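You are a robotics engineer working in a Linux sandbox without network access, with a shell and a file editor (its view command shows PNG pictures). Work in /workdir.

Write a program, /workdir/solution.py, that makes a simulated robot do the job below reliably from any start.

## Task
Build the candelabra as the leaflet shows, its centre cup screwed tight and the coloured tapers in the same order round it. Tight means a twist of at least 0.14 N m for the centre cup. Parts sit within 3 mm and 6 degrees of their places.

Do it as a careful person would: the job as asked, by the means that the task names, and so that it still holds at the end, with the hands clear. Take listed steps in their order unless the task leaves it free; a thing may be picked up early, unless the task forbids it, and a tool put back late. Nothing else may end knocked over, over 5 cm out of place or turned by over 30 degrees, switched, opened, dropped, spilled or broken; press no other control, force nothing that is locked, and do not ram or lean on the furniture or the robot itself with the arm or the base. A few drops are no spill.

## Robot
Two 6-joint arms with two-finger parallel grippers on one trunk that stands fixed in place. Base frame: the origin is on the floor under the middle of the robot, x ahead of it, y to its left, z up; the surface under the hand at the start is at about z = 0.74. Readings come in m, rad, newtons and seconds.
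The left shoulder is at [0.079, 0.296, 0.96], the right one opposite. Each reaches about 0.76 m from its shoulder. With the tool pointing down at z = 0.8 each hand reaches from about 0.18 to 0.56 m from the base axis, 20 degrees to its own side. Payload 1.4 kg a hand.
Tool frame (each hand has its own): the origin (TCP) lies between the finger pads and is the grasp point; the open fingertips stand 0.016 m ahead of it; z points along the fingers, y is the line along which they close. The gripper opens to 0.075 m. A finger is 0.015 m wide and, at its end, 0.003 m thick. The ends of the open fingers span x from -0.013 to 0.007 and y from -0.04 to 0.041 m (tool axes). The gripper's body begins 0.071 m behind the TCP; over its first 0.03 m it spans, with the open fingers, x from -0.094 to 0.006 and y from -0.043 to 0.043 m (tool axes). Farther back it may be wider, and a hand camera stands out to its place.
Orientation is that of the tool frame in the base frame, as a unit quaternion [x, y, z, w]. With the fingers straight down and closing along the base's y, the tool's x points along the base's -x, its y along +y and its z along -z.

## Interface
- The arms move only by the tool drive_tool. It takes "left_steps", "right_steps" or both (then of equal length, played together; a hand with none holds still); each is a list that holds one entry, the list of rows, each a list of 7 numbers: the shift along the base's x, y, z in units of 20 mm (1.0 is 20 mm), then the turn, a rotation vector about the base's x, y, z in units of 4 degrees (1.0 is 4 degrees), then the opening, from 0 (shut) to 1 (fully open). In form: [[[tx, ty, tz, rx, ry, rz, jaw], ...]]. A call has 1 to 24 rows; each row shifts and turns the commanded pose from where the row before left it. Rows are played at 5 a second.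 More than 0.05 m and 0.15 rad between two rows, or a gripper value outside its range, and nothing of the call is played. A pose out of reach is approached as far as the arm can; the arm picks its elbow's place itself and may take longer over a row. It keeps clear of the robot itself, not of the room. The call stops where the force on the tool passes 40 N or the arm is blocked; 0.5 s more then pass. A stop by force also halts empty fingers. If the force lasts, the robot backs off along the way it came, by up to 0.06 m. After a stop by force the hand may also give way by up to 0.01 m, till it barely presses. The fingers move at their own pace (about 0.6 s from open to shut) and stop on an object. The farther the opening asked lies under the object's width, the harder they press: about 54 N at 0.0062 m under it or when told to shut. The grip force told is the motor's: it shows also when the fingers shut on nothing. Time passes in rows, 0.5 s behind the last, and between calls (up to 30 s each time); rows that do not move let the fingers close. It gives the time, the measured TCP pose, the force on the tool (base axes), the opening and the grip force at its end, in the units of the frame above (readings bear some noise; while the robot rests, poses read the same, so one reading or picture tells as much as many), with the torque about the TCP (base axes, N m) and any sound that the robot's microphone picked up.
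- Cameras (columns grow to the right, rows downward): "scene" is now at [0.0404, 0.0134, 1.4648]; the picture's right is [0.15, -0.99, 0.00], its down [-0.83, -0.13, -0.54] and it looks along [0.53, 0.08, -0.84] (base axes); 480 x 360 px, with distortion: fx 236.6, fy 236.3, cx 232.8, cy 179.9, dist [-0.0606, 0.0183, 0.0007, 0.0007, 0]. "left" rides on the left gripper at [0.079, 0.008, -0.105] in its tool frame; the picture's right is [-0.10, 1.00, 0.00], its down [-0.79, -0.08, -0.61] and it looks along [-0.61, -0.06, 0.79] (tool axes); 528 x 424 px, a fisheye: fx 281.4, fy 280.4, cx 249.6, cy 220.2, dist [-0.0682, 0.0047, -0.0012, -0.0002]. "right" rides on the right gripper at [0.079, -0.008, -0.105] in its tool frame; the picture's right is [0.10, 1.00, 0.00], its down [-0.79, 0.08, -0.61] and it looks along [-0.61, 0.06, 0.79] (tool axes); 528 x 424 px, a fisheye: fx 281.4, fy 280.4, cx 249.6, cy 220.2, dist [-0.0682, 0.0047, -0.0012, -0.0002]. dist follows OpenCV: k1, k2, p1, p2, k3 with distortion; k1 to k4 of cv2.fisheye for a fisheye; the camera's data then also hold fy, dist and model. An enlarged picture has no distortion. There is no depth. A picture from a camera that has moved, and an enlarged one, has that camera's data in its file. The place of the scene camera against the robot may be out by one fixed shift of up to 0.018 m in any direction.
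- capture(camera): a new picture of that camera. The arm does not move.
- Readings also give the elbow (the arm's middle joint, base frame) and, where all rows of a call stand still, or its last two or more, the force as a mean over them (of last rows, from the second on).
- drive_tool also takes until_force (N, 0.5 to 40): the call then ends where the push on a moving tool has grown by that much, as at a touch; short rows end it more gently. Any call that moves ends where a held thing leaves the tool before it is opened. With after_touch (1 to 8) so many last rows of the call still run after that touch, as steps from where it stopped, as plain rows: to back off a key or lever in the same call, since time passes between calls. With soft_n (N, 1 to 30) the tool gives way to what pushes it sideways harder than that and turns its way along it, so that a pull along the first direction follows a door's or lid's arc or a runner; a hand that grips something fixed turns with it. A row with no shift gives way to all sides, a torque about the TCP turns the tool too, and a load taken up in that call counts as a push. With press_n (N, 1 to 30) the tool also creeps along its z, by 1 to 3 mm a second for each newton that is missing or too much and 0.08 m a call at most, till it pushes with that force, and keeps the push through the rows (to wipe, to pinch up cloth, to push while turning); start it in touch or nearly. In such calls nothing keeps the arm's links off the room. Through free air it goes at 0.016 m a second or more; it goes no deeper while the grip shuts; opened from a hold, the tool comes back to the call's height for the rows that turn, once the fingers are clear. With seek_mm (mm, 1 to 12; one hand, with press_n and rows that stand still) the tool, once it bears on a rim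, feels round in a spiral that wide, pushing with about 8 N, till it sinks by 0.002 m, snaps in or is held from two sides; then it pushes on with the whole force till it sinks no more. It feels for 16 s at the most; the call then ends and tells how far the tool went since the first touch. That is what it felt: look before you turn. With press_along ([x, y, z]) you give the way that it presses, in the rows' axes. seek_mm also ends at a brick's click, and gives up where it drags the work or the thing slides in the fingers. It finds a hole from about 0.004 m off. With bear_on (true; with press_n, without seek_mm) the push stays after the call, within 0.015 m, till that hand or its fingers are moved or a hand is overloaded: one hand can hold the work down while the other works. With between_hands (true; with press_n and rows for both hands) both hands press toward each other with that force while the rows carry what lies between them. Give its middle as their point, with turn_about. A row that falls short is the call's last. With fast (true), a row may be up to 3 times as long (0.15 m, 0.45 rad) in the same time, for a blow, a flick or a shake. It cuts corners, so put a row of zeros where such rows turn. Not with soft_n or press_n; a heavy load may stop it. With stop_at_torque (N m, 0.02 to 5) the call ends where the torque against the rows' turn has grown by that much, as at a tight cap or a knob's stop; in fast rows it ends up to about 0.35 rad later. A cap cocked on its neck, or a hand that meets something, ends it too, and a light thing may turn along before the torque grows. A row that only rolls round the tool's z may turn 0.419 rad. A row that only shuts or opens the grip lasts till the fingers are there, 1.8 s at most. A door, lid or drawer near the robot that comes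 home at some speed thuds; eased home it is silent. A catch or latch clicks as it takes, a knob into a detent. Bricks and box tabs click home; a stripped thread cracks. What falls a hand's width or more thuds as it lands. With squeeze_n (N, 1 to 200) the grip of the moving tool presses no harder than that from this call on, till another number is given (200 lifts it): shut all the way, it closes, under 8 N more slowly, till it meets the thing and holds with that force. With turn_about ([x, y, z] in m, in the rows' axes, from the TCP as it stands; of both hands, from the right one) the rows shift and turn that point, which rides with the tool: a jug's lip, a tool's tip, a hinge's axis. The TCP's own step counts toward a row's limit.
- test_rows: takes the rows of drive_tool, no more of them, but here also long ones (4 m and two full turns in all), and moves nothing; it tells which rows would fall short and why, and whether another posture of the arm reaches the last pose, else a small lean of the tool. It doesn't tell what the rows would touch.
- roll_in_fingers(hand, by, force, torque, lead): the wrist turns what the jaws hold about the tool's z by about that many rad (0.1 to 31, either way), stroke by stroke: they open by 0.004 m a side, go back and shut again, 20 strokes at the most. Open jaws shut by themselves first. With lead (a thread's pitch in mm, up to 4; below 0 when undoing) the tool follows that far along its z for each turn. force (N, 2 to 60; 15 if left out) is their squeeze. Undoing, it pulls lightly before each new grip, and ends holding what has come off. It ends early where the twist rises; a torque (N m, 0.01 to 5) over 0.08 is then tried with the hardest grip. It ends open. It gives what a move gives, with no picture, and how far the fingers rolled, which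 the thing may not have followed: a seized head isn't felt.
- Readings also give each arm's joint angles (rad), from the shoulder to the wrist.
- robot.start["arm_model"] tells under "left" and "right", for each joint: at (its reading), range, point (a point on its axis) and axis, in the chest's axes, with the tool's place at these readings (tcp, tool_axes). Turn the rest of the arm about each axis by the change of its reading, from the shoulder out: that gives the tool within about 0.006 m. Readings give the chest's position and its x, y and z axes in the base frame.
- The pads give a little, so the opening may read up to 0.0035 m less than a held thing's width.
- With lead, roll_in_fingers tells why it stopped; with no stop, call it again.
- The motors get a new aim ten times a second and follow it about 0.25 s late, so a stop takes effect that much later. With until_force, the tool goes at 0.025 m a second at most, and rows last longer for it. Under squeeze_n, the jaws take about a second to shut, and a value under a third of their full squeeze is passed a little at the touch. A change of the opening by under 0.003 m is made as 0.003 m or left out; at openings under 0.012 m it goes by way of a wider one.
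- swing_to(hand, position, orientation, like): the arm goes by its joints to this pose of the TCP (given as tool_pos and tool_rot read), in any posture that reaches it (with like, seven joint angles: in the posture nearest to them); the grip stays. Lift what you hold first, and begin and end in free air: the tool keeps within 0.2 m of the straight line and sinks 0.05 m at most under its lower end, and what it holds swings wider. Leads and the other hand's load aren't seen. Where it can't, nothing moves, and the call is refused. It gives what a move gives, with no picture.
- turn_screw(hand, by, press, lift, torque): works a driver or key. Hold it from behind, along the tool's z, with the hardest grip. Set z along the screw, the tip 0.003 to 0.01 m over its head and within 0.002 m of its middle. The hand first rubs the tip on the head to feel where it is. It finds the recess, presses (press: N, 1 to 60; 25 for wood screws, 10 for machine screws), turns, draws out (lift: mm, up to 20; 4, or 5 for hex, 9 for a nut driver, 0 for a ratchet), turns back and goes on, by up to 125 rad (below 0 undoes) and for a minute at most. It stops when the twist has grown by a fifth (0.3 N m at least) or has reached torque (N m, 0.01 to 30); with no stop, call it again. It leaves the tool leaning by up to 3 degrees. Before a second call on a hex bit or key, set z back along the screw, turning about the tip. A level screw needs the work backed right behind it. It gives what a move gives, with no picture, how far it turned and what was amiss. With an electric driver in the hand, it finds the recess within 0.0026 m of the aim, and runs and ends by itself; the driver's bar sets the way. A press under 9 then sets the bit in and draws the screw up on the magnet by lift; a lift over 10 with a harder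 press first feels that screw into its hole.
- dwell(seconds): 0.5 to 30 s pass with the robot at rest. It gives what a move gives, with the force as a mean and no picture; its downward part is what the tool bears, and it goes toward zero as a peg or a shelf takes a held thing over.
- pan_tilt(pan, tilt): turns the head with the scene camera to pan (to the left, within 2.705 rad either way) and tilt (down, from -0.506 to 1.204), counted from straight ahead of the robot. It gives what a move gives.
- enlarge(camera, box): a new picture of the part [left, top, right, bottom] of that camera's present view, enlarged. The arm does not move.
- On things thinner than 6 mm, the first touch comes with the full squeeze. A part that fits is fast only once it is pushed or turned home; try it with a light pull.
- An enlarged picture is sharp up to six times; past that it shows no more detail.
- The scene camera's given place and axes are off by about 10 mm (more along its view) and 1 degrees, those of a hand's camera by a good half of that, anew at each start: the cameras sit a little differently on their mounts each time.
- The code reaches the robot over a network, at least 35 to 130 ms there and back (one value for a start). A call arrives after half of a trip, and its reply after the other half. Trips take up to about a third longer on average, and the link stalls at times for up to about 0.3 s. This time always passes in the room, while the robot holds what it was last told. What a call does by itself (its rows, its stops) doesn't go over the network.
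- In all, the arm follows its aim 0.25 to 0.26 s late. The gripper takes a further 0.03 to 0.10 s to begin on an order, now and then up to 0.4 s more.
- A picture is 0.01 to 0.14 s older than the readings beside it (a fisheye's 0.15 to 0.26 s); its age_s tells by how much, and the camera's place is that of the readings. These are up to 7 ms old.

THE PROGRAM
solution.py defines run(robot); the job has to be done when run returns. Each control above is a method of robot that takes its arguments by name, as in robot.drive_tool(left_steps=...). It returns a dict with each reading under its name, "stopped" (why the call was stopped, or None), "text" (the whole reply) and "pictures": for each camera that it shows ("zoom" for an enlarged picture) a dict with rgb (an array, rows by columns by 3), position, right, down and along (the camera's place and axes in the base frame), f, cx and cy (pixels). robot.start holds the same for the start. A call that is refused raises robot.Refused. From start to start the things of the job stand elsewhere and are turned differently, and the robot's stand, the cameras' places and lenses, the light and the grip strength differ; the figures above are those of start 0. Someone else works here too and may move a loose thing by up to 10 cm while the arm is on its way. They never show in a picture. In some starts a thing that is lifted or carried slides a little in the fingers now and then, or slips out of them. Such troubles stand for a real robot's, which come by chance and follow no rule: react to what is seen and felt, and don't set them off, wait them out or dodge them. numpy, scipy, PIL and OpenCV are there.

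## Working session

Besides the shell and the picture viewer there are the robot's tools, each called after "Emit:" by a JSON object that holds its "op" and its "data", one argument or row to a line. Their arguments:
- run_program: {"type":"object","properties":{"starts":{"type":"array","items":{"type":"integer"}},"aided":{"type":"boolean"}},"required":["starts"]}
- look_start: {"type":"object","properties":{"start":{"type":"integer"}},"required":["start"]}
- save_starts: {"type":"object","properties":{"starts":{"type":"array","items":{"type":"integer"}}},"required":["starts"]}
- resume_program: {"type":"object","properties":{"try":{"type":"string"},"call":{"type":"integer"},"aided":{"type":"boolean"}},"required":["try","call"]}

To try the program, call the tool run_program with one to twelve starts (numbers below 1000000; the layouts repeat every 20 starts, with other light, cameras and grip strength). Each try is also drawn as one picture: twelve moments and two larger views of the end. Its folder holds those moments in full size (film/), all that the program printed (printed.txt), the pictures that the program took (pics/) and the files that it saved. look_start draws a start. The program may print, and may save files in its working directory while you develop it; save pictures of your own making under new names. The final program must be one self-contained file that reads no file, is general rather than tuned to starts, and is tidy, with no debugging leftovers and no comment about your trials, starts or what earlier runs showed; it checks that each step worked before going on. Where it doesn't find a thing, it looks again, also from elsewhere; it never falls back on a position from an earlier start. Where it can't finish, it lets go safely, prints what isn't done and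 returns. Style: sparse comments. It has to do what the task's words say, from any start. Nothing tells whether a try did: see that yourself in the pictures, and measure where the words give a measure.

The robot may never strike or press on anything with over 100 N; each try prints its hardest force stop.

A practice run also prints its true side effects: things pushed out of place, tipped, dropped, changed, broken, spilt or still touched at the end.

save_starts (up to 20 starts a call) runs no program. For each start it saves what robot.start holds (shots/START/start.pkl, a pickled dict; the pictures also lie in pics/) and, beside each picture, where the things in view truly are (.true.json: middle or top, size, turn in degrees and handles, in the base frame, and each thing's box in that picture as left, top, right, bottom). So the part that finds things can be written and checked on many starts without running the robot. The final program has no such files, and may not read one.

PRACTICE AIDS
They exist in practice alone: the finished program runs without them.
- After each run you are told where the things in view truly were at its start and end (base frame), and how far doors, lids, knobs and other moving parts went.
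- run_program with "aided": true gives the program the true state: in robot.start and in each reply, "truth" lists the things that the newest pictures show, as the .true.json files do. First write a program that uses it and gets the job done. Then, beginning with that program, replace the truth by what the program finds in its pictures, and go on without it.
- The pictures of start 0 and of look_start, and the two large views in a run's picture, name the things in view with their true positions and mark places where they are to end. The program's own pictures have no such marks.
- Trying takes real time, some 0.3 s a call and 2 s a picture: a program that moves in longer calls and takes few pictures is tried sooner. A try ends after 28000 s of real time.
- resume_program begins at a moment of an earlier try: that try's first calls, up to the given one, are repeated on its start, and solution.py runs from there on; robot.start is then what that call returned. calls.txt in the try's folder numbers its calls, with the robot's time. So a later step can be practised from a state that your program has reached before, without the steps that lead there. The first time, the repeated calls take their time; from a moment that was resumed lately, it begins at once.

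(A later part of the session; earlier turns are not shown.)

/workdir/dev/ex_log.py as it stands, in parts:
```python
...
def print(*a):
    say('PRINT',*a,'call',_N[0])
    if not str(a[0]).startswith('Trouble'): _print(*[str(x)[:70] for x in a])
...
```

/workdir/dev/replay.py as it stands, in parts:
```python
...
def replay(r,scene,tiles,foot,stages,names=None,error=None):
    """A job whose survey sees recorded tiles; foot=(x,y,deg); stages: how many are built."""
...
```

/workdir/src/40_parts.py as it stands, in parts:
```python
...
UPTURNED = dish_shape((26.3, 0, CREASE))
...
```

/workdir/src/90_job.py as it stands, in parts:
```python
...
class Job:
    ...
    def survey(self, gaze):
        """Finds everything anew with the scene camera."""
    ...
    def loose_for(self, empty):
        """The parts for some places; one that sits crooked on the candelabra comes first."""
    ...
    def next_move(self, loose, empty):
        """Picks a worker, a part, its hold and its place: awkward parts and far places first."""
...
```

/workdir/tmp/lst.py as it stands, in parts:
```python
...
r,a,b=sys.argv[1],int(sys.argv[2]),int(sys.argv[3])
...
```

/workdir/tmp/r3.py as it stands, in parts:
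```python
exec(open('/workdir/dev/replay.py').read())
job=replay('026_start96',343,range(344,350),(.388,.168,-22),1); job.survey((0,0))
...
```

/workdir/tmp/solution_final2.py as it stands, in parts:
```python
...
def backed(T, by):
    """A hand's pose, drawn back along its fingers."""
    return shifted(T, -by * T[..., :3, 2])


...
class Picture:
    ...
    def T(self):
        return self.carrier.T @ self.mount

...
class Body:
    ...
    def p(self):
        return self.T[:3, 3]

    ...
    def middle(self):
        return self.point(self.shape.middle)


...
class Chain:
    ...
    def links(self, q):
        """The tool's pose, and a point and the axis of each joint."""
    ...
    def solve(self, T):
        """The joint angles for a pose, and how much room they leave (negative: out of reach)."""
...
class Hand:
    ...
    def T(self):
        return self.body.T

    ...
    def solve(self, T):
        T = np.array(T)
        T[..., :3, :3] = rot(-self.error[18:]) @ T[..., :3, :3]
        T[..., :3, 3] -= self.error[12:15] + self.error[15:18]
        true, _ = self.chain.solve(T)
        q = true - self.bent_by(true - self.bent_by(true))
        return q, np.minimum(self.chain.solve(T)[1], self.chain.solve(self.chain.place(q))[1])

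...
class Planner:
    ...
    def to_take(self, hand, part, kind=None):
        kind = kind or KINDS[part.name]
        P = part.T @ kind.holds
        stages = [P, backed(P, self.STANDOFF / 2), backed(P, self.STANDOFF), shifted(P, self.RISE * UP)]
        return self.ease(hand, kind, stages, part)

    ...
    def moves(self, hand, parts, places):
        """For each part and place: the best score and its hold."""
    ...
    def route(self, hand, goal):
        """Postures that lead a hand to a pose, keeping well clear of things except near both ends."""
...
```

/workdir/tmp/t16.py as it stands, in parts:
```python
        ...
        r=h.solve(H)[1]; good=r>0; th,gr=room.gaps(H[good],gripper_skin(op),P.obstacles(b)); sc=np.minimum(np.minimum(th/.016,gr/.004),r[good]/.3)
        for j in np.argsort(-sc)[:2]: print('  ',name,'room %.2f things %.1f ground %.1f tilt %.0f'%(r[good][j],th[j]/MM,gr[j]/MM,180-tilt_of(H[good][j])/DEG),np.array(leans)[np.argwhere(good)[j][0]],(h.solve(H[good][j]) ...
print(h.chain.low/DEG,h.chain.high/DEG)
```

```bash
cd /workdir; cat dev/replay.py | cut -c1-220; cat tmp/show.py tmp/lst.py | cut -c1-200; tail -42 runs/030_start103/calls.txt | paste -s | cut -c1-1200; sed -n '/^class Link/,/^class Chain/p' src/50_hand.py | head -60
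```

```text
exec(open('/workdir/dev/devlib.py').read())
def picdata(r,n):
    f=glob.glob(f'/workdir/runs/{r}/pics/{n:03d}_*.png')[0]; d=json.load(open(f[:-3]+'json')); d['rgb']=cv2.imread(f)[...,::-1].copy(); return d
def replay(r,scene,tiles,foot,stages,names=None,error=None):
    """A job whose survey sees recorded tiles; foot=(x,y,deg); stages: how many are built."""
    k=r.split('start')[1]
    class Robot:
        class Refused(Exception): pass
        start=pickle.load(open(f'/workdir/shots/{k}/start.pkl','rb')); i=0
        def pan_tilt(s,**kw): return {}
        def capture(s,**kw): return {'pictures':{'scene':picdata(r,scene)}}
        def enlarge(s,**kw): s.i+=1; return {'pictures':{'zoom':picdata(r,tiles[(s.i-1)%len(tiles)])}}
    job=Job(Robot())
    for w in job.workers: w.park=w.recover=lambda:None
    job.foot.T=pose(rot(foot[2]*DEG*UP),(*foot[:2],TABLE))
    for p,n in zip(job.tapers,names or ['teal','yellow','orange','pink','blue']): p.name=n
    job.room.parts=[job.foot]
    for st in job.stages[:stages]:
        for p in st:
            seat=shifted(p.seat,0); p.part=Body(p.name,shape_of(p.name,0),p.T,SEATED,p.on,seat); job.room.parts.append(p.part)
    job.tight=stages>1
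    return job
import glob,json,sys,cv2,numpy as np,os
exec(open('/workdir/dev/devlib.py').read())
ims=[]; S=float(os.environ.get('S',1))
for a in sys.argv[1:]:
    r,cs=a.split(':')
    for c in cs.split(','):
        f=glob.glob(f'/workdir/runs/{r}/pics/{int(c):03d}_*.png')[0]; im=cv2.imread(f); im=cv2.resize(im,None,fx=S,fy=S,interpolation=cv2.INTER_AREA if S<1 else cv2.INTER_CUBIC)
        cv2.putText(im,f'{r[-2:]}:{c}',(3,14),0,.5,(0,0,255),2); ims.append(im)
pack(ims,'/workdir/tmp/a.png',int(os.environ.get('W',1500)))
import glob,json,sys
from PIL import Image
r,a,b=sys.argv[1],int(sys.argv[2]),int(sys.argv[3])
fs=sorted(glob.glob(f'runs/{r}/pics/*.png'),key=lambda f:int(f.split('/')[-1].split('_')[0]))
for f in fs:
    n=int(f.split('/')[-1].split('_')[0])
    if a<=n<=b:
        j=json.load(open(f[:-3]+'json')); print(f.split('/')[-1][:-4],'S' if j['position'][2]>1.4 else 'h',int(j['f']),end='; ')
621 1094.8 s drive_tool	622 1094.9 s enlarge	623 1095.0 s enlarge	624 1095.1 s enlarge	625 1095.2 s enlarge	626 1095.2 s enlarge	627 1095.3 s enlarge	628 1119.2 s drive_tool	629 1121.2 s drive_tool	630 1122.0 s swing_to	631 1132.5 s drive_tool	632 1134.7 s drive_tool	633 1135.9 s pan_tilt	634 1135.9 s capture	635 1136.0 s enlarge	636 1136.1 s enlarge	637 1136.2 s enlarge	638 1136.3 s enlarge	639 1136.3 s enlarge	640 1136.4 s enlarge	641 1136.5 s enlarge	642 1136.6 s enlarge	643 1136.7 s enlarge	644 1157.8 s drive_tool	645 1160.2 s drive_tool	646 1161.0 s swing_to	647 1169.6 s drive_tool	648 1171.8 s drive_tool	649 1171.8 s enlarge	650 1171.9 s enlarge	651 1172.0 s enlarge	652 1172.1 s enlarge	653 1172.2 s enlarge	654 1172.3 s enlarge	655 1172.4 s enlarge	656 1172.5 s enlarge	657 1172.5 s enlarge	658 1196.3 s drive_tool	659 1198.4 s drive_tool	660 1199.2 s swing_to	661 1205.4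 s drive_tool	662 1207.6 s drive_tool
class Link:
    """The calls to the robot, and its newest readings."""

    def __init__(self, robot):
        self.robot, self.readings = robot, dict(robot.start)
        self.gains = {camera: colour_gain(data["rgb"]) for camera, data in robot.start["pictures"].items()}

    def call(self, name, **arguments):
        try:
            reply = getattr(self.robot, name)(**arguments)
        except self.robot.Refused as refusal:
            raise Failed(f"{name} was refused: {refusal}") from None
        self.readings.update(reply)
        return reply

    def enlarge(self, camera, box):
        data = self.call("enlarge", camera=camera, box=[int(round(v)) for v in box])["pictures"]["zoom"]
        return {**data, "rgb": np.clip(data["rgb"] * self.gains[camera], 0, 255).astype(np.uint8)}

    def close_up(self, camera, view, points, margin, least, most):
        """An enlarged picture's data that shows the points, or at least the first; view is the whole picture."""
        pixels = view.project(points)
        whole = np.array([view.width, view.height], float)
        low, high = np.clip(pixels.min(0) - margin, 0, whole), np.clip(pixels.max(0) + margin, 0, whole)
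        size = whole * np.clip(((high - low) / whole).max(), least, most)
        corner = np.clip((low + high - size) / 2, pixels[0] - 0.8 * size, pixels[0] - 0.2 * size)
        corner = np.clip(corner, 0, whole - size)
        return self.enlarge(camera, np.r_[corner, corner + size])


class Hand:
    """One arm and its gripper. Poses are where the hand truly is, as far as pictures have told."""

    # The error's terms: joint offsets, give per unit of load, a shift of the base, a passing remainder.
    USUAL = np.zeros(21)
    DOUBT = np.r_[np.full(6, 0.02), 0, 0.004, 0.006, 0.03, 0.03, 0.03, np.full(3, 8 * MM), spread(2, 0.5)]
    PLAY = np.array([3.3, 10, 8, 6, 6.5, 6]) * 1e-3
    JOINT_SETS = np.array(list(itertools.product((0, 1), repeat=6)))

    def __init__(self, link, side):
        self.link, self.side = link, side
        start = link.readings
        chest = pose(Rotation.from_matrix(np.array(start["chest axes"]).T).as_matrix(), start["chest position"])
        self.chain = Chain(start["arm_model"][side], chest)
        self.error, self.doubt = self.USUAL.copy(), np.diag(self.DOUBT ** 2)
        self.play, self.lag = self.PLAY.copy(), np.zeros(6)
        self.body, self.held, self.jaw = Body(side, None, np.eye(4)), None, 1.0
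        self.q = self.joints()
        self.update()
        data = start["pictures"][side]
        self.view = Picture(data, self.body, inv(self.chain.place(self.q)) @ Picture.stated_pose(data))

    def reading(self, name):
        return self.link.readings[f"{self.side}_{name}"]

    @property
    def T(self):
        return self.body.T

    @property
```

View /workdir/runs/030_start103/film.png

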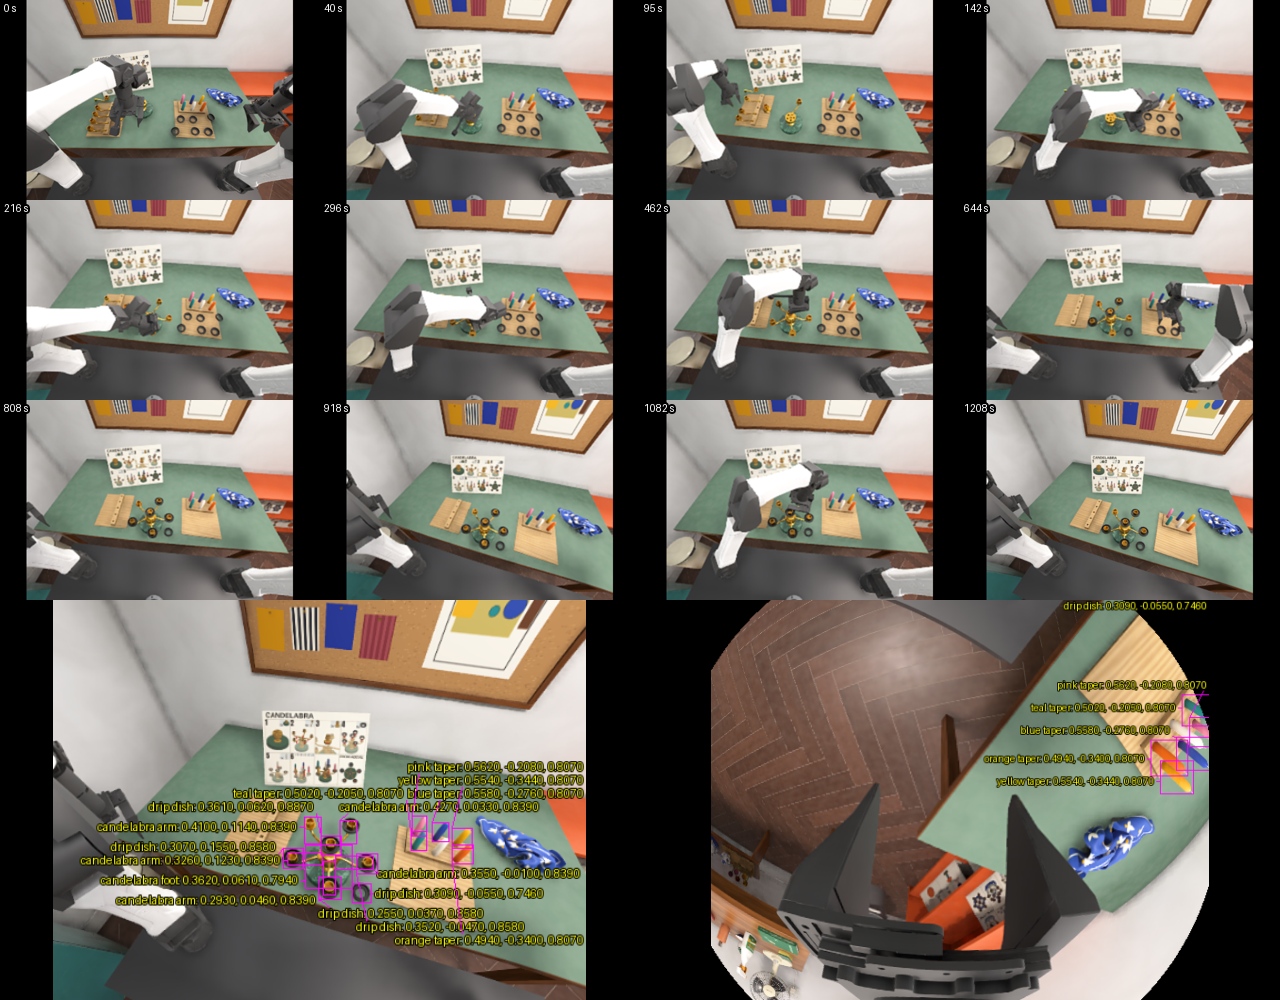

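```bash
cd /workdir; sed -n '1,/^class Link/p' src/50_hand.py; sed -n '/def joints/,/def nudge/p' src/50_hand.py; grep -n -B3 -A2 swing_to runs/030_start103/calls.txt | head -40 | paste -s | cut -c1-900;  grep -c swing_to runs/030_*/calls.txt | paste -s
```

```text
# ---------------------------------------------------------------- arms

class Chain:
    """The six moving joints of an arm; all methods take one posture or a stack of them."""

    REST = np.array([0, 0, 90, 90, 90, 0]) * DEG

    def __init__(self, model, chest):
        self.moving = [i for i, (low, high) in enumerate(model["range"]) if high > low]
        self.low, self.high = np.array(model["range"])[self.moving].T
        self.zero = np.array(model["at"])[self.moving]
        self.points = apply(chest, np.array(model["point"])[self.moving])
        self.axes = unit(np.array(model["axis"])[self.moving]) @ chest[:3, :3].T
        self.tool = chest @ pose(Rotation.from_matrix(np.array(model["tool_axes"]).T).as_matrix(), model["tcp"])
        self.tool, self.points, self.axes = self.links(self.REST)
        self.zero = self.REST
        self.base = self.points[0] * (1, 1, 0)
        self.wrist = np.r_[self.points[5, :2], self.points[4, 2]]

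    def links(self, q):
        """The tool's pose, and a point and the axis of each joint."""
        angles = (np.asarray(q) - self.zero)[..., None, None]
        T, points, axes = np.broadcast_to(np.eye(4), angles.shape[:-3] + (4, 4)), [], []
        for i, (point, axis) in enumerate(zip(self.points, self.axes)):
            points.append(T[..., :3, :3] @ point + T[..., :3, 3])
            axes.append(T[..., :3, :3] @ axis)
            twist = np.zeros((4, 4))
            twist[:3] = np.c_[skew(axis), np.cross(point, axis)]
            angle = angles[..., i, :, :]
            T = T @ (np.eye(4) + np.sin(angle) * twist + (1 - np.cos(angle)) * (twist @ twist))
        return T @ self.tool, np.stack(points, -2), np.stack(axes, -2)

    def place(self, q):
        return self.links(q)[0]

    def jacobian(self, q):
        T, points, axes = self.links(q)
        return np.c_[np.cross(axes, T[:3, 3] - points), axes].T

    def solve(self, T):
        """The joint angles for a pose, and how much room they leave (negative: out of reach)."""
        T = T @ inv(self.tool)
        wrist = T[..., :3, :3] @ self.wrist + T[..., :3, 3] - self.base
        swing = np.arctan2(wrist[..., 1], wrist[..., 0])
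        cos, sin = np.cos(swing)[..., None], np.sin(swing)[..., None]
        out, across = cos * T[..., 0, :3] + sin * T[..., 1, :3], cos * T[..., 1, :3] - sin * T[..., 0, :3]
        pitch = np.arctan2(out[..., 2], T[..., 2, 2])
        lean, roll = -np.arcsin(np.clip(across[..., 2], -1, 1)), np.arctan2(across[..., 0], across[..., 1])
        shoulder, elbow, knuckle, centre = (np.vstack([self.points[1:4], self.wrist]) - self.base) @ (1, 0, 1j)
        span = np.hypot(wrist[..., 0], wrist[..., 1]) + 1j * wrist[..., 2] - shoulder
        span = span - (centre - knuckle) * np.exp(-1j * pitch)
        upper, fore = elbow - shoulder, knuckle - elbow
        cosine = (abs(span) ** 2 - abs(upper) ** 2 - abs(fore) ** 2) / (2 * abs(upper) * abs(fore))
        bend = np.arccos(np.clip(cosine, -1, 1))
        second = np.angle(fore / upper) + bend
        first = -np.angle(span / (upper + fore * np.exp(-1j * second)))
        q = self.REST + np.stack([swing * self.axes[0, 2], first, second, wrap(pitch - first - second),
                                  lean * self.axes[4, 0], roll * self.axes[5, 2]], -1)
        room = np.minimum(q - self.low, self.high - q).min(-1)
        return q, np.minimum(np.minimum(room, (0.93 - cosine) * 1.5), 1.25 - abs(lean))

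    def loads(self, q):
        """The torque that the arm's own weight puts on each joint."""
        T, points, axes = self.links(q)
        masses = [(1.3, 1, (points[..., 1, :] + points[..., 2, :]) / 2),
                  (1.0, 2, (points[..., 2, :] + points[..., 3, :]) / 2), (0.4, 3, points[..., 4, :]),
                  (0.9, 5, T[..., :3, :3] @ (-0.035, 0, -0.12) + T[..., :3, 3])]
        torque = 0
        for mass, last, centre in masses:
            moment = np.cross(centre[..., None, :] - points, -9.81 * mass * UP)
            torque = torque + (moment * axes).sum(-1) * (np.arange(6) <= last)
        return torque


class Link:
    def joints(self):
        """The joint readings, made finer by those of the tool's pose."""
        q = np.array(self.reading("joint angles"))[self.chain.moving]
        read = pose(Rotation.from_quat(self.reading("tool_rot")).as_matrix(), self.reading("tool_pos"))
        weight = np.repeat([5e3, 1e3], 3)
        A = np.vstack([self.chain.jacobian(q) * weight[:, None], 1.6e3 * np.eye(6)])
        return q + np.linalg.lstsq(A, np.r_[between(self.chain.place(q), read) * weight, np.zeros(6)], rcond=None)[0]

    def bent_by(self, q):
        return self.error[:6] + self.error[6:12] * self.chain.loads(q)

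    def place(self, q):
        T = self.chain.place(q + self.bent_by(q))
        T[..., :3, :3] = rot(self.error[18:]) @ T[..., :3, :3]
        T[..., :3, 3] += self.error[12:15] + self.error[15:18]
        return T

    def solve(self, T):
        T = np.array(T)
        T[..., :3, :3] = rot(-self.error[18:]) @ T[..., :3, :3]
        T[..., :3, 3] -= self.error[12:15] + self.error[15:18]
        true, _ = self.chain.solve(T)
        q = true - self.bent_by(true - self.bent_by(true))
        return q, np.minimum(self.chain.solve(T)[1], self.chain.solve(self.chain.place(q))[1])

    def slopes(self):
        J = self.chain.jacobian(self.q + self.bent_by(self.q))
        return np.c_[J, J * self.chain.loads(self.q), np.eye(6, 3), np.eye(6)]

    def tie(self):
        H = np.kron(np.eye(2), self.T[:3, :3].T) @ self.slopes()
        return Tie(self.body, H @ self.doubt @ H.T + np.diag(spread(0.3, 0.1) ** 2))

    def learn(self, covariance):
        """Takes up the pose that a fit has given the hand's body."""
        seen, H = self.T.copy(), self.slopes()
        expected = H @ self.doubt @ H.T
        gain = self.doubt @ H.T @ np.linalg.inv(expected)
        for _ in range(3):
            self.error += gain @ between(self.place(self.q), seen)
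        self.doubt += gain @ (covariance - expected) @ gain.T
        if self.held:
            self.held.seat = inv(seen) @ self.held.T
        self.update()

    def update(self):
        q = self.joints()
        kept = np.r_[np.ones(15), np.full(6, math.exp(-0.01 - norm(q - self.q) / 0.8))]
        self.q, self.error = q, self.error * kept
        self.doubt = self.doubt * np.outer(kept, kept) + np.diag((1 - kept ** 2) * self.DOUBT ** 2)
        self.body.T, self.body.shape = self.place(q), gripper_shape(round(self.width / MM * 2) / 2)
        if self.held:
            self.held.T = self.T @ self.held.seat

    def picture(self, points, margin):
        data = self.link.close_up(self.side, self.view, points, margin, 0.4, 0.6)
        return Picture(data, self.body, self.view.mount)

    def calibrate(self):
        """Finds how the camera sits on the hand, by a picture of the open fingers."""
        picture = self.picture(self.body.point(np.vstack([finger_sections(75, s)[:4, 0] for s in (-1, 1)])), 45)
        camera = picture.carrier = Body("camera", None, self.T.copy())
        along, results = picture.T[:3, 2], []
        for camera.T in [shifted(self.T, by * MM * along) for by in range(-35, 36, 7)]:
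            fit = Fit([picture], [self.body], [Tie(camera, spread(5, 0.45))])
            fit.seek(picture, [self.body], 90).refine((4, 3, 2, 1.2, 1))
            results.append((fit.match, picture.T))
        match, T = max(results, key=lambda result: result[0])
        if match > 0.62:
            self.view.mount = inv(self.T) @ T
        return match > 0.62

    def send(self, aims, still=0, **options):
        """Commands the motors through a list of postures, one row each, or two where one would be too long."""
        before, postures = self.q, [self.q + self.lag]
        for aim in list(aims) + [aims[-1]] * still:
            step = between(*self.chain.place([postures[-1], aim]))
            postures += [(postures[-1] + aim) / 2, aim] if norm(step[:3]) > 0.049 or norm(step[3:]) > 0.148 else [aim]
        poses = self.chain.place(postures)
        scale = np.repeat([20 * MM, 4 * DEG], 3)
        rows = [[float(v) for v in between(a, b) / scale] + [self.jaw] for a, b in zip(poses, poses[1:])]
        for i in range(0, len(rows), 24):
            reply = self.link.call("drive_tool", **{f"{self.side}_steps": [rows[i:i + 24]]}, **options)
            self.update()
            self.lag = postures[min(i + 24, len(rows))] - self.q
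            if reply["stopped"] or "out of reach" in reply["text"] and abs(self.lag).max() > 0.05:
                self.lag = np.zeros(6)
                if not reply["stopped"]:
                    self.ease_off()
                raise Stopped(f"the {self.side} arm was stopped: {reply['stopped'] or 'out of reach'}")
        return self.q - before

    def ease_off(self):
        """Takes back a command that has run far ahead of the arm."""
        position = np.array(self.reading("tool_pos")) + 6 * MM * UP
        self.link.call("swing_to", hand=self.side, position=position.tolist(), orientation=list(self.reading("tool_rot")),
                       like=list(self.reading("joint angles")))
        self.update()

    def follow(self, path, step=0.035, free=True, still=0, **options):
        """Moves through the postures, commanding each joint ahead by what its friction takes."""
        path = np.vstack([self.q, path])
        fine = np.vstack([np.linspace(a, b, 12, endpoint=False) for a, b in zip(path, path[1:])] + [path[-1]])
        poses = self.chain.place(fine)
        moves = np.array([between(a, b) for a, b in zip(poses, poses[1:])]).reshape(-1, 2, 3)
        rows = np.r_[0, np.cumsum((np.linalg.norm(moves, axis=2) / (step, min(4 * step, 0.115))).max(1))]
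        at = np.linspace(0, rows[-1], max(1, math.ceil(rows[-1])) + 1)
        postures = np.array([np.interp(at, rows, joint) for joint in fine.T]).T
        lag, anchor, aims = self.lag, self.q, []
        for q in postures[1:]:
            moving = abs(q - anchor) > 1e-3
            lag, anchor = np.where(moving, np.sign(q - anchor) * self.play, lag), np.where(moving, q, anchor)
            aims.append(q + lag)
        turning = lag * self.lag < -0.8 * self.play ** 2
        moved = self.send(aims, still, **options)
        if free:
            beyond = np.clip(np.sign(lag) * self.lag - self.play, -8e-3, 8e-3) * turning * (norm(moved) < 0.1)
            self.play = np.clip(self.play + 0.12 * beyond, 0.4 * self.PLAY, 2 * self.PLAY)
            slid = (np.sign(lag) * moved > 8e-4) | (abs(postures - self.q).max(0) > 0.03)
            self.lag = np.where(slid, np.sign(lag) * self.play, np.clip(self.lag, 5e-4 - self.play, self.play - 5e-4))

    def through(self, poses, step=0.015, free=True, **options):
        q, room = self.solve(poses)
        if room.min() < -0.04:
            raise Failed(f"the {self.side} hand can't reach there")
        self.follow(np.clip(q, self.chain.low + 0.015, self.chain.high - 0.015), step, free, 1, **options)

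    def line(self, goal, step=0.015, free=True):
        """Moves the hand straight to a pose."""
        way = between(self.T, goal)
        count = int(max(norm(way[:3]) / 0.015, norm(way[3:]) / 0.1)) + 1
        self.through([nudged(self.T, way * share) for share in np.linspace(0, 1, count + 1)[1:]], step, free)

    def misfit(self, goal, point):
        return np.r_[apply(goal, point) - self.body.point(point), between(self.T, goal)[3:]]

    def nudge(self, goal, point, slack, free=True):
491-491 713.4 s drive_tool	492-492 723.4 s drive_tool	493-493 725.8 s drive_tool	494:494 726.6 s swing_to	495-495 732.6 s drive_tool	496-496 735.0 s drive_tool	--	502-502 735.5 s enlarge	503-503 755.8 s drive_tool	504-504 758.9 s drive_tool	505:505 759.7 s swing_to	506-506 765.9 s drive_tool	507-507 769.6 s drive_tool	--	513-513 770.1 s enlarge	514-514 792.1 s drive_tool	515-515 794.1 s drive_tool	516:516 794.9 s swing_to	517-517 805.2 s drive_tool	518-518 807.6 s drive_tool	--	529-529 809.7 s enlarge	530-530 833.5 s drive_tool	531-531 835.7 s drive_tool	532:532 836.5 s swing_to	533-533 843.6 s drive_tool	534-534 846.0 s drive_tool	--	543-543 846.8 s enlarge	544-544 871.4 s drive_tool	545-545 873.4 s drive_tool	546:546 874.2 s swing_to	547-547 882.1 s drive_tool	548-548 884.5 s drive_tool	--	557-557 885.2 s enlarge	558-558 906.7 s drive_tool	559-559 909.1 s drive_tool	560:560 909.9 s swi
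runs/030_start100/calls.txt:0	runs/030_start102/calls.txt:0	runs/030_start103/calls.txt:14	runs/030_start104/calls.txt:0	runs/030_start107/calls.txt:0	runs/030_start109/calls.txt:0	runs/030_start111/calls.txt:0	runs/030_start112/calls.txt:0	runs/030_start114/calls.txt:0	runs/030_start116/calls.txt:0	runs/030_start118/calls.txt:0	runs/030_start119/calls.txt:0
```

```bash
cd /workdir; ls shots | wc -l; ls runs/030_start103/film; sed -n '478,504p' runs/030_start103/calls.txt | paste -s; ls runs/030_start103/pics | sort -n | tail -75 | grep png | paste -s | cut -c1-900; ls runs/030_start103/pics/*scene.png runs/030_start100/pics/*scene.png | paste -s | sed 's/runs.030_//g'; ls runs/030_start103/pics | head -8; grep -n "Worker\.\|trunk" src/50_hand.py | head
```

```text
102
00_0s.png
01_40s.png
02_95s.png
03_142s.png
04_216s.png
05_296s.png
06_462s.png
07_644s.png
08_808s.png
09_918s.png
10_1082s.png
11_1208s.png
478 697.6 s enlarge	479 697.7 s enlarge	480 699.9 s drive_tool	481 699.9 s enlarge	482 700.0 s enlarge	483 702.6 s drive_tool	484 702.7 s enlarge	485 702.9 s enlarge	486 704.7 s drive_tool	487 705.7 s drive_tool	488 707.3 s drive_tool	489 707.4 s enlarge	490 707.5 s enlarge	491 713.4 s drive_tool	492 723.4 s drive_tool	493 725.8 s drive_tool	494 726.6 s swing_to	495 732.6 s drive_tool	496 735.0 s drive_tool	497 735.0 s enlarge	498 735.1 s enlarge	499 735.2 s enlarge	500 735.3 s enlarge	501 735.4 s enlarge	502 735.5 s enlarge	503 755.8 s drive_tool	504 758.9 s drive_tool
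651_scene.png	652_zoom.png	653_zoom.png	654_zoom.png	655_zoom.png	656_zoom.png	657_zoom.png	663_zoom.png	664_zoom.png	665_zoom.png	666_zoom.png	667_zoom.png	668_zoom.png	675_zoom.png	676_zoom.png	677_zoom.png	678_zoom.png	679_zoom.png	680_zoom.png	687_scene.png	688_zoom.png	689_zoom.png	690_zoom.png	691_zoom.png	692_zoom.png	693_zoom.png	694_zoom.png	695_zoom.png	696_zoom.png	702_zoom.png	703_zoom.png	704_zoom.png	705_zoom.png	706_zoom.png	707_zoom.png	708_zoom.png	709_zoom.png	710_zoom.png
start100/pics/000_scene.png	start100/pics/009_scene.png	start100/pics/1055_scene.png	start100/pics/1139_scene.png	start100/pics/1219_scene.png	start100/pics/967_scene.png	start103/pics/000_scene.png	start103/pics/010_scene.png	start103/pics/569_scene.png	start103/pics/615_scene.png	start103/pics/651_scene.png	start103/pics/687_scene.png
000_left.json
000_left.png
000_right.json
000_right.png
000_scene.json
000_scene.png
002_zoom.json
002_zoom.png
```

Emit:
{"op": "save_starts", "data": {
  "starts": [100,103,118]
}}

```text
shots/100: start.pkl, pics/000_scene.true.json, pics/000_right.true.json, pics/000_left.true.json
shots/103: start.pkl, pics/000_scene.true.json, pics/000_right.true.json, pics/000_left.true.json
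shots/118: start.pkl, pics/000_scene.true.json, pics/000_right.true.json, pics/000_left.true.json
```

```bash
cd /workdir; python3 tmp/lst.py 030_start103 520 572; echo; cat > tmp/t8.py <<'E'
exec(open('/workdir/dev/replay.py').read())
job=replay('030_start103',10,[int(a) for a in sys.argv[1].split(',')],(.362,.061,-42),3)
far=max(job.dishes[:5],key=lambda p:p.T[1,3]+p.T[0,3]); job.room.parts.remove(far.part); far.part=None
job.survey((0.1,.95))
print([(b.name,b.middle().round(3).tolist(),b.shape is UPTURNED) for b in job.room.parts if b.name=='dish'])
empty=[p for p in job.dishes if not p.part]; loose=job.loose_for(empty)
for w in job.workers: 
    w.hand.q=w.hand.solve(w.home)[0]; w.hand.body.T=w.home.copy(); print(w.hand.side,'take',job.planner.to_take(w.hand,loose[0]).max(),'move',job.planner.moves(w.hand,loose,empty)[0].max())
print(np.degrees(job.workers[0].hand.chain.low).round(),np.degrees(job.workers[0].hand.chain.high).round())
for k in range(14):
    m=job.next_move(loose,empty)
    if not m: print('none'); break
    w,part,hold,place=m; h=w.hand; T=part.T@hold; G=backed(T,.07); q,room=h.solve(G); path=job.planner.route(h,G)
    print(h.side,G[:3,3].round(3),'z',G[:3,2].round(2),'x',G[:3,0].round(2),np.degrees(q).round(),'room %.2f'%room,len(path),'wrist',h.chain.links(q)[1][3].round(2),'score %.2f'%job.planner.moves(h,loose,empty)[0].max())
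    job.planner.spoilt.append(T)
E
```

```text
520_zoom S 1302; 524_zoom h 619; 525_zoom S 1324; 527_zoom h 622; 528_zoom S 1302; 530_zoom h 621; 531_zoom S 1324; 535_zoom h 584; 536_zoom S 1302; 544_zoom S 681; 545_zoom S 676; 546_zoom S 715; 547_zoom S 705; 548_zoom S 684; 549_zoom S 680; 556_zoom S 681; 557_zoom S 676; 558_zoom S 715; 559_zoom S 705; 560_zoom S 689; 561_zoom S 685; 569_scene S 205; 570_zoom S 694; 571_zoom S 687; 572_zoom S 667; 
```

```bash
cd /workdir && cmp solution.py tmp/solution_final2.py && echo same && ls && ls runs 2>/dev/null | tail -5; cat tmp/t8.py
```

```text
same
dev
pics
runs
shots
solution.py
src
start0
tmp
030_start112
030_start114
030_start116
030_start118
030_start119
exec(open('/workdir/dev/replay.py').read())
job=replay('030_start103',10,[int(a) for a in sys.argv[1].split(',')],(.362,.061,-42),3)
far=max(job.dishes[:5],key=lambda p:p.T[1,3]+p.T[0,3]); job.room.parts.remove(far.part); far.part=None
job.survey((0.1,.95))
print([(b.name,b.middle().round(3).tolist(),b.shape is UPTURNED) for b in job.room.parts if b.name=='dish'])
empty=[p for p in job.dishes if not p.part]; loose=job.loose_for(empty)
for w in job.workers: 
    w.hand.q=w.hand.solve(w.home)[0]; w.hand.body.T=w.home.copy(); print(w.hand.side,'take',job.planner.to_take(w.hand,loose[0]).max(),'move',job.planner.moves(w.hand,loose,empty)[0].max())
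print(np.degrees(job.workers[0].hand.chain.low).round(),np.degrees(job.workers[0].hand.chain.high).round())
for k in range(14):
    m=job.next_move(loose,empty)
    if not m: print('none'); break
    w,part,hold,place=m; h=w.hand; T=part.T@hold; G=backed(T,.07); q,room=h.solve(G); path=job.planner.route(h,G)
    print(h.side,G[:3,3].round(3),'z',G[:3,2].round(2),'x',G[:3,0].round(2),np.degrees(q).round(),'room %.2f'%room,len(path),'wrist',h.chain.links(q)[1][3].round(2),'score %.2f'%job.planner.moves(h,loose,empty)[0].max())
    job.planner.spoilt.append(T)
```

```bash
cd /workdir && cat src/90_job.py
```

```text
# ---------------------------------------------------------------- the job

class Job:
    GAZES = (0.1, 0.95), (0.3, 0.88), (-0.1, 1.02)
    EASY, PATIENCE = 0.35, 14

    def __init__(self, robot):
        self.link = Link(robot)
        self.room = Room(self.link)
        self.planner = Planner(self.room, [Hand(self.link, side) for side in HANDS])
        self.workers = [Worker(hand, self.room, self.planner) for hand in self.planner.hands]
        self.foot = Body("foot", FOOT, pose(None, TABLE * UP))
        base = Place("foot")
        base.part = self.foot
        self.arms = [Place("arm", base, socket_pose(k)) for k in range(5)]
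        self.centre = Place("centre cup", base, raised(CUP_SEAT))
        self.dishes = [Place("dish", arm, raised(ARM_CUP_TOP - CUP_WALL, ARM_LENGTH)) for arm in self.arms]
        self.dishes.append(Place("dish", self.centre, raised(CENTRE_CUP_TOP - CUP_WALL)))
        self.white = Place("white", self.centre, raised(CENTRE_CUP_TOP - CUP_DEPTH))
        self.tapers = [Place(None, arm, raised(ARM_CUP_TOP - CUP_DEPTH, ARM_LENGTH)) for arm in self.arms]
        self.stages = [self.arms, [self.centre], self.dishes, [self.white], self.tapers]
        self.places = [place for stage in self.stages for place in stage]
        self.tight, self.fresh, self.slides = False, False, 0

    def members(self):
        return [place.part for place in self.places if place.part]

    def read_leaflet(self, card):
        for along, up in ((0.06, 0.05), (0.06, 0.08), (0.03, 0.04), (0.1, 0.06), (0.01, 0.07)):
            order = read_order(self.room.picture(card.point([(0.015, along, up)])))
            if order:
                # The sockets count counter-clockwise.
                for place, name in zip(self.tapers, order[::-1]):
                    place.name = name
                return
        raise Failed("the leaflet can't be read")

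    def survey(self, gaze):
        """Finds everything anew with the scene camera."""
        room = self.room
        for worker in self.workers:
            worker.recover()
            worker.park()
        room.turn_head(*gaze)
        held = [worker.hand.held for worker in self.workers if worker.hand.held]
        survey = Survey(room, room.mosaic())
        survey.boards()
        card = survey.leaflet()
        if not self.tapers[0].name:
            self.read_leaflet(card)
        survey.candelabra(self.foot, room.assembly(self.foot)[1:])
        for place in self.places:
            place.part = place.part if place.part in survey.found else None
        self.tight &= bool(self.centre.part)
        for body in held:
            survey.add(body)
        survey.racked_arms()
        survey.stood_tapers()
        survey.hunt("arm", "centre cup")
        for name in ("dish", *WAX):
            survey.hunt(name)
        room.parts, room.fixtures = survey.found, [card] + survey.clutter()
        self.fresh = True

    def search(self, name):
        """Looks over the table with the hands' cameras for a part that the scene camera does not show."""
        for x, y in ((0.55, 0.1), (0.55, -0.2), (0.3, -0.2), (0.3, 0.1), (0.3, 0.4), (0.55, 0.4)):
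            worker, point = self.workers[y < 0], np.array([x, y, TABLE])
            T = self.planner.lookout(worker.hand, point)
            if T is not None:
                self.use(worker).travel(T)
                if worker.scan(name, point):
                    return True
        return False

    def slides_clear(self, goal):
        """Whether the foot, with its arms, can slide and turn to a pose."""
        room, foot, riders = self.room, self.foot, self.room.assembly(self.foot)
        rim = np.array([(*(0.075 * heading(a))[:2], z) for a in np.arange(0, 6.3, 0.15) for z in (0.006, 0.02)])
        way = [nudged(foot.T, between(foot.T, goal) * share) for share in np.linspace(0.15, 1, 20)]
        groups = [rim] + [apply(body.seat, KINDS[body.name].skin) for body in riders if body.on is foot]
        things, ground = room.gaps(way, groups, self.planner.obstacles(*riders))
        return room.inside(goal[:3, 3]) > 0.1 and things.min() > 0.012 and ground.min() > 0.003

    def foot_spot(self):
        """Where both hands reach all round the foot, and how much better that is than where it stands."""
        foot, riders = self.foot, self.room.assembly(self.foot)
        others = np.array([b.middle()[:2] for b in self.room.parts if b not in riders] + [(9, 9)])

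        def cost(spot):
            crowding = max(0, 0.19 - np.linalg.norm(others - spot, axis=1).min())
            return spot[0] + 0.7 * abs(spot[1] - 0.06) + 25 * crowding ** 2 + crowding

        for spot in sorted(itertools.product(np.arange(0.3, 0.5, 0.01), np.arange(-0.04, 0.17, 0.01)), key=cost):
            if cost(spot) < cost(foot.p[:2]) and self.slides_clear(pose(foot.T[:3, :3], (*spot, TABLE))):
                return np.array([*spot, TABLE]), cost(foot.p[:2]) - cost(spot)
        return foot.p, 0

    def place_scores(self, loose, empty):
        return np.max([self.planner.moves(hand, loose, empty)[0] for hand in self.planner.hands], (0, 1))

    def move_foot(self, loose, empty):
        """Slides and turns the foot if it stands badly or an empty socket is hard to reach; tells whether it did."""
        planner, foot, start = self.planner, self.foot, self.foot.T
        spot, gain = self.foot_spot()
        now, astray = self.place_scores(loose, empty), gain > (0.05 if self.members() else 0.025) * (1 + 2 * self.slides)
        if now.min() > self.EASY and not astray:
            return False
        takes = np.array([planner.to_take(worker.hand, foot) * FOOT_KIND.merit for worker in self.workers])
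        options = [(0 if astray else np.minimum(now, 0.55).sum() + 0.1 * (1 + self.slides), None)]
        for turn in range(-144, 145, 18) if self.members() else range(-24, 37, 12):
            goal = pose(rot(turn * DEG * UP) @ start[:3, :3], spot)
            if not self.slides_clear(goal):
                continue
            way = np.array([nudged(start, between(start, goal) * share) for share in (0.25, 0.5, 0.75)])
            self.room.move(foot, goal)
            reached = [hand.solve(way[:, None, None] @ FOOT_KIND.holds)[1].min(0) > 0.08 for hand in planner.hands]
            grips = np.sqrt(takes * reached * [planner.to_put(hand, foot, goal, FOOT_KIND.holds) for hand in planner.hands])
            if grips.max() > 0.15:
                value = np.minimum(self.place_scores(loose, empty), 0.55).sum() - 0.15 * (1 - grips.max()) - 3e-4 * abs(turn)
                best = np.unravel_index(grips.argmax(), grips.shape)
                options.append((value + astray, (self.workers[best[0]], FOOT_KIND.holds[best[1:]], goal)))
            self.room.move(foot, start)
        choice = max(options, key=lambda option: option[0])[1]
        self.slides = self.slides + 1 if choice else 0
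        if choice:
            self.use(choice[0]).slide_foot(foot, *choice[1:])
        return bool(choice)

    def turn_order(self, loose):
        """The order of the tapers may begin at any arm: picks the beginning that suits the hands best."""
        names = [place.name for place in self.tapers]
        orders = [names[k:] + names[:k] for k in range(5)]
        scores = [self.place_scores(loose, [Place(name, p.base, p.seat) for name, p in zip(order, self.tapers)])
                  for order in orders]
        for place, name in zip(self.tapers, orders[np.log(np.array(scores) + 0.01).sum(1).argmax()]):
            place.name = name

    def use(self, worker):
        for other in self.workers:
            if other is not worker:
                other.park()
        return worker

    def loose_for(self, empty):
        """The parts for some places; one that sits crooked on the candelabra comes first."""
        loose = [b for b in self.room.parts if b.name in [place.name for place in empty] and b not in self.members()]
        if loose:
            return [b for b in loose if root_of(b) is self.foot] or loose
        if self.fresh and self.search(empty[0].name):
            return self.loose_for(empty)
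        raise Failed(f"no {empty[0].name} was found")

    def next_move(self, loose, empty):
        """Picks a worker, a part, its hold and its place: awkward parts and far places first."""
        options = [self.planner.moves(worker.hand, loose, empty) for worker in self.workers]
        scores = np.array([scores * (0.8 if worker.parked() else 1) for worker, (scores, _) in zip(self.workers, options)])
        moves = []
        best = scores.max(0)
        for i, j in [*zip(*linear_sum_assignment(-np.log(best + 1e-3))), np.unravel_index(best.argmax(), best.shape)]:
            k = scores[:, i, j].argmax()
            worker, score = self.workers[k], scores[k, i, j]
            urge = 1 + (tilt_of(loose[i].T) > 20 * DEG) + norm((empty[j].T[:3, 3] - worker.hand.chain.base)[:2])
            urge += 10 * max(0, 0.2 - norm((loose[i].middle() - self.foot.p)[:2]))
            if score > 0.04:
                moves.append((urge * (score > 0.8 * self.EASY) + 0.01 * score, worker, loose[i], options[k][1][i, j], empty[j]))
        return max(moves, key=lambda move: move[0])[1:] if moves else None

    def shift_loose(self, loose, empty):
        """Lays an awkward part down where it can be taken well."""
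        options = []
        for worker, part in itertools.product(self.workers, loose):
            for kind in [KINDS[part.name]] + MAKESHIFTS.get(part.shape, []):
                merits = self.planner.to_take(worker.hand, part, kind).ravel()
                best = np.argsort(-merits)[:min(12, np.count_nonzero(merits))]
                if len(best):
                    holds = kind.holds.reshape(-1, 4, 4)[best]
                    rest = self.planner.new_rest(worker.hand, part, kind, holds, merits[best], empty)
                    options.append((*rest, worker, part, kind))
        score, hold, T, worker, part, kind = max(options, key=lambda option: option[0], default=[0] * 6)
        if not score:
            raise Failed(f"no hand can take the {loose[0].name}")
        self.use(worker).take(part, hold, kind)
        worker.lift()
        worker.lay_down(T)

    def put_aside(self, worker, empty):
        hand = worker.hand
        T = self.planner.new_rest(hand, hand.held, worker.grip, inv(hand.held.seat)[None], 1, empty)[2]
        if T is None:
            raise Failed(f"there is no room to lay the {hand.held.name} down")
        self.use(worker).lay_down(T)

    def fill(self, empty):
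        """Works toward filling one of the empty places; tells whether things have to be found anew after that."""
        worker = next((w for w in self.workers if w.hand.held), None)
        if worker:
            place = worker.place_for(empty)
            if not place:
                self.put_aside(worker, [place for place in empty if place.name == worker.hand.held.name])
                return True
        else:
            loose = self.loose_for(empty)
            if empty[0] in self.arms and self.move_foot(loose, empty):
                return False
            if empty == self.tapers:
                self.turn_order(loose)
            move = self.next_move(loose, empty)
            if not move:
                self.shift_loose(loose, empty)
                return True
            worker, part, hold, place = move
            self.use(worker).take(part, hold)
            worker.lift()
            worker.look(part)
        self.use(worker).mount(place)
        return False

    def tighten(self):
        worker = max(self.workers, key=lambda w: self.planner.stroke(w.hand, self.centre.part)[0] * (0.7 if w.parked() else 1))
        self.use(worker).screw(self.centre)
        self.tight = True

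    def step(self):
        """Does the next thing that the leaflet asks for; tells whether things have to be found anew after that."""
        for stage in self.stages:
            if stage is self.dishes and not self.tight:
                self.tighten()
                return False
            empty = [place for place in stage if not place.part]
            if empty:
                return self.fill(empty)
        return True

    def undone(self):
        missing = [f"{place.name or 'taper'} not in place" for place in self.places if not place.part]
        return missing + ["centre cup not tight"] * (not self.tight)

    def run(self):
        """Goes on for as long as it gets further; each trouble is followed by a new look at everything."""
        uncalibrated, stale, least, idle = list(self.workers), True, len(self.undone()), 0
        while idle < self.PATIENCE:
            try:
                while uncalibrated:
                    uncalibrated[-1].calibrate()
                    uncalibrated.pop()
                if stale:
                    self.survey(self.GAZES[idle // 3 % len(self.GAZES)])
                    if not self.undone():
                        print("The candelabra is built.")
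                        return
                stale = self.step()
            except (Failed, np.linalg.LinAlgError, cv2.error) as trouble:
                print(f"Trouble: {trouble}.")
                stale = not isinstance(trouble, Misjudged)
            left, self.fresh = len(self.undone()), False
            least, idle = min(least, left), 0 if left < least else idle + 1
        self.give_up()

    def give_up(self):
        for worker in self.workers:
            try:
                worker.recover()
                if worker.hand.held:
                    self.put_aside(worker, [])
                worker.park()
            except Failed as trouble:
                print(f"Trouble: {trouble}.")
        print("Not done:", ", ".join(self.undone()) or "the last check")


def run(robot):
    Job(robot).run()
```

```bash
cd /workdir && (timeout 400 python3 tmp/t8.py 544,545,546,547,548,549 2>&1 | tail -30); cat runs/030_start103/printed.txt | head -40
```

```text
[('dish', [0.476, 0.031, 0.857], False), ('dish', [0.32, 0.166, 0.859], False), ('dish', [0.269, 0.048, 0.858], False), ('dish', [0.366, -0.035, 0.858], False), ('dish', [0.375, 0.073, 0.887], False), ('dish', [0.324, -0.044, 0.746], False)]
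left take 0.0822269142747545 move 0.08197696051388148
right take 0.0 move 0.0
[-148.  -88.    2.  -88.    2. -118.] [173. 118. 175.  88. 178. 118.]
left [ 0.296 -0.072  0.82 ] z [ 0.34  0.36 -0.87] x [0.6  0.62 0.5 ] [ 72.  65.  53.  78. 116. -59.] room 0.18 2 wrist [ 0.22 -0.18  1.01] score 0.08
none
Trouble: the dish is not where it was expected.
Trouble: the left arm was stopped: out of reach.
Trouble: the left arm was stopped: out of reach.
Trouble: the left arm was stopped: out of reach.
Trouble: the left arm was stopped: out of reach.
Trouble: the left arm was stopped: out of reach.
Trouble: the left arm was stopped: out of reach.
Trouble: the left arm was stopped: out of reach.
Trouble: the left arm was stopped: out of reach.
Trouble: the left arm was stopped: out of reach.
Trouble: the left arm was stopped: out of reach.
Trouble: the left arm was stopped: out of reach.
Trouble: the left arm was stopped: out of reach.
Trouble: the left arm was stopped: out of reach.
Trouble: the left arm was stopped: out of reach.
Not done: dish not in place, white not in place, yellow not in place, orange not in place, pink not in place, blue not in place, teal not in place
```

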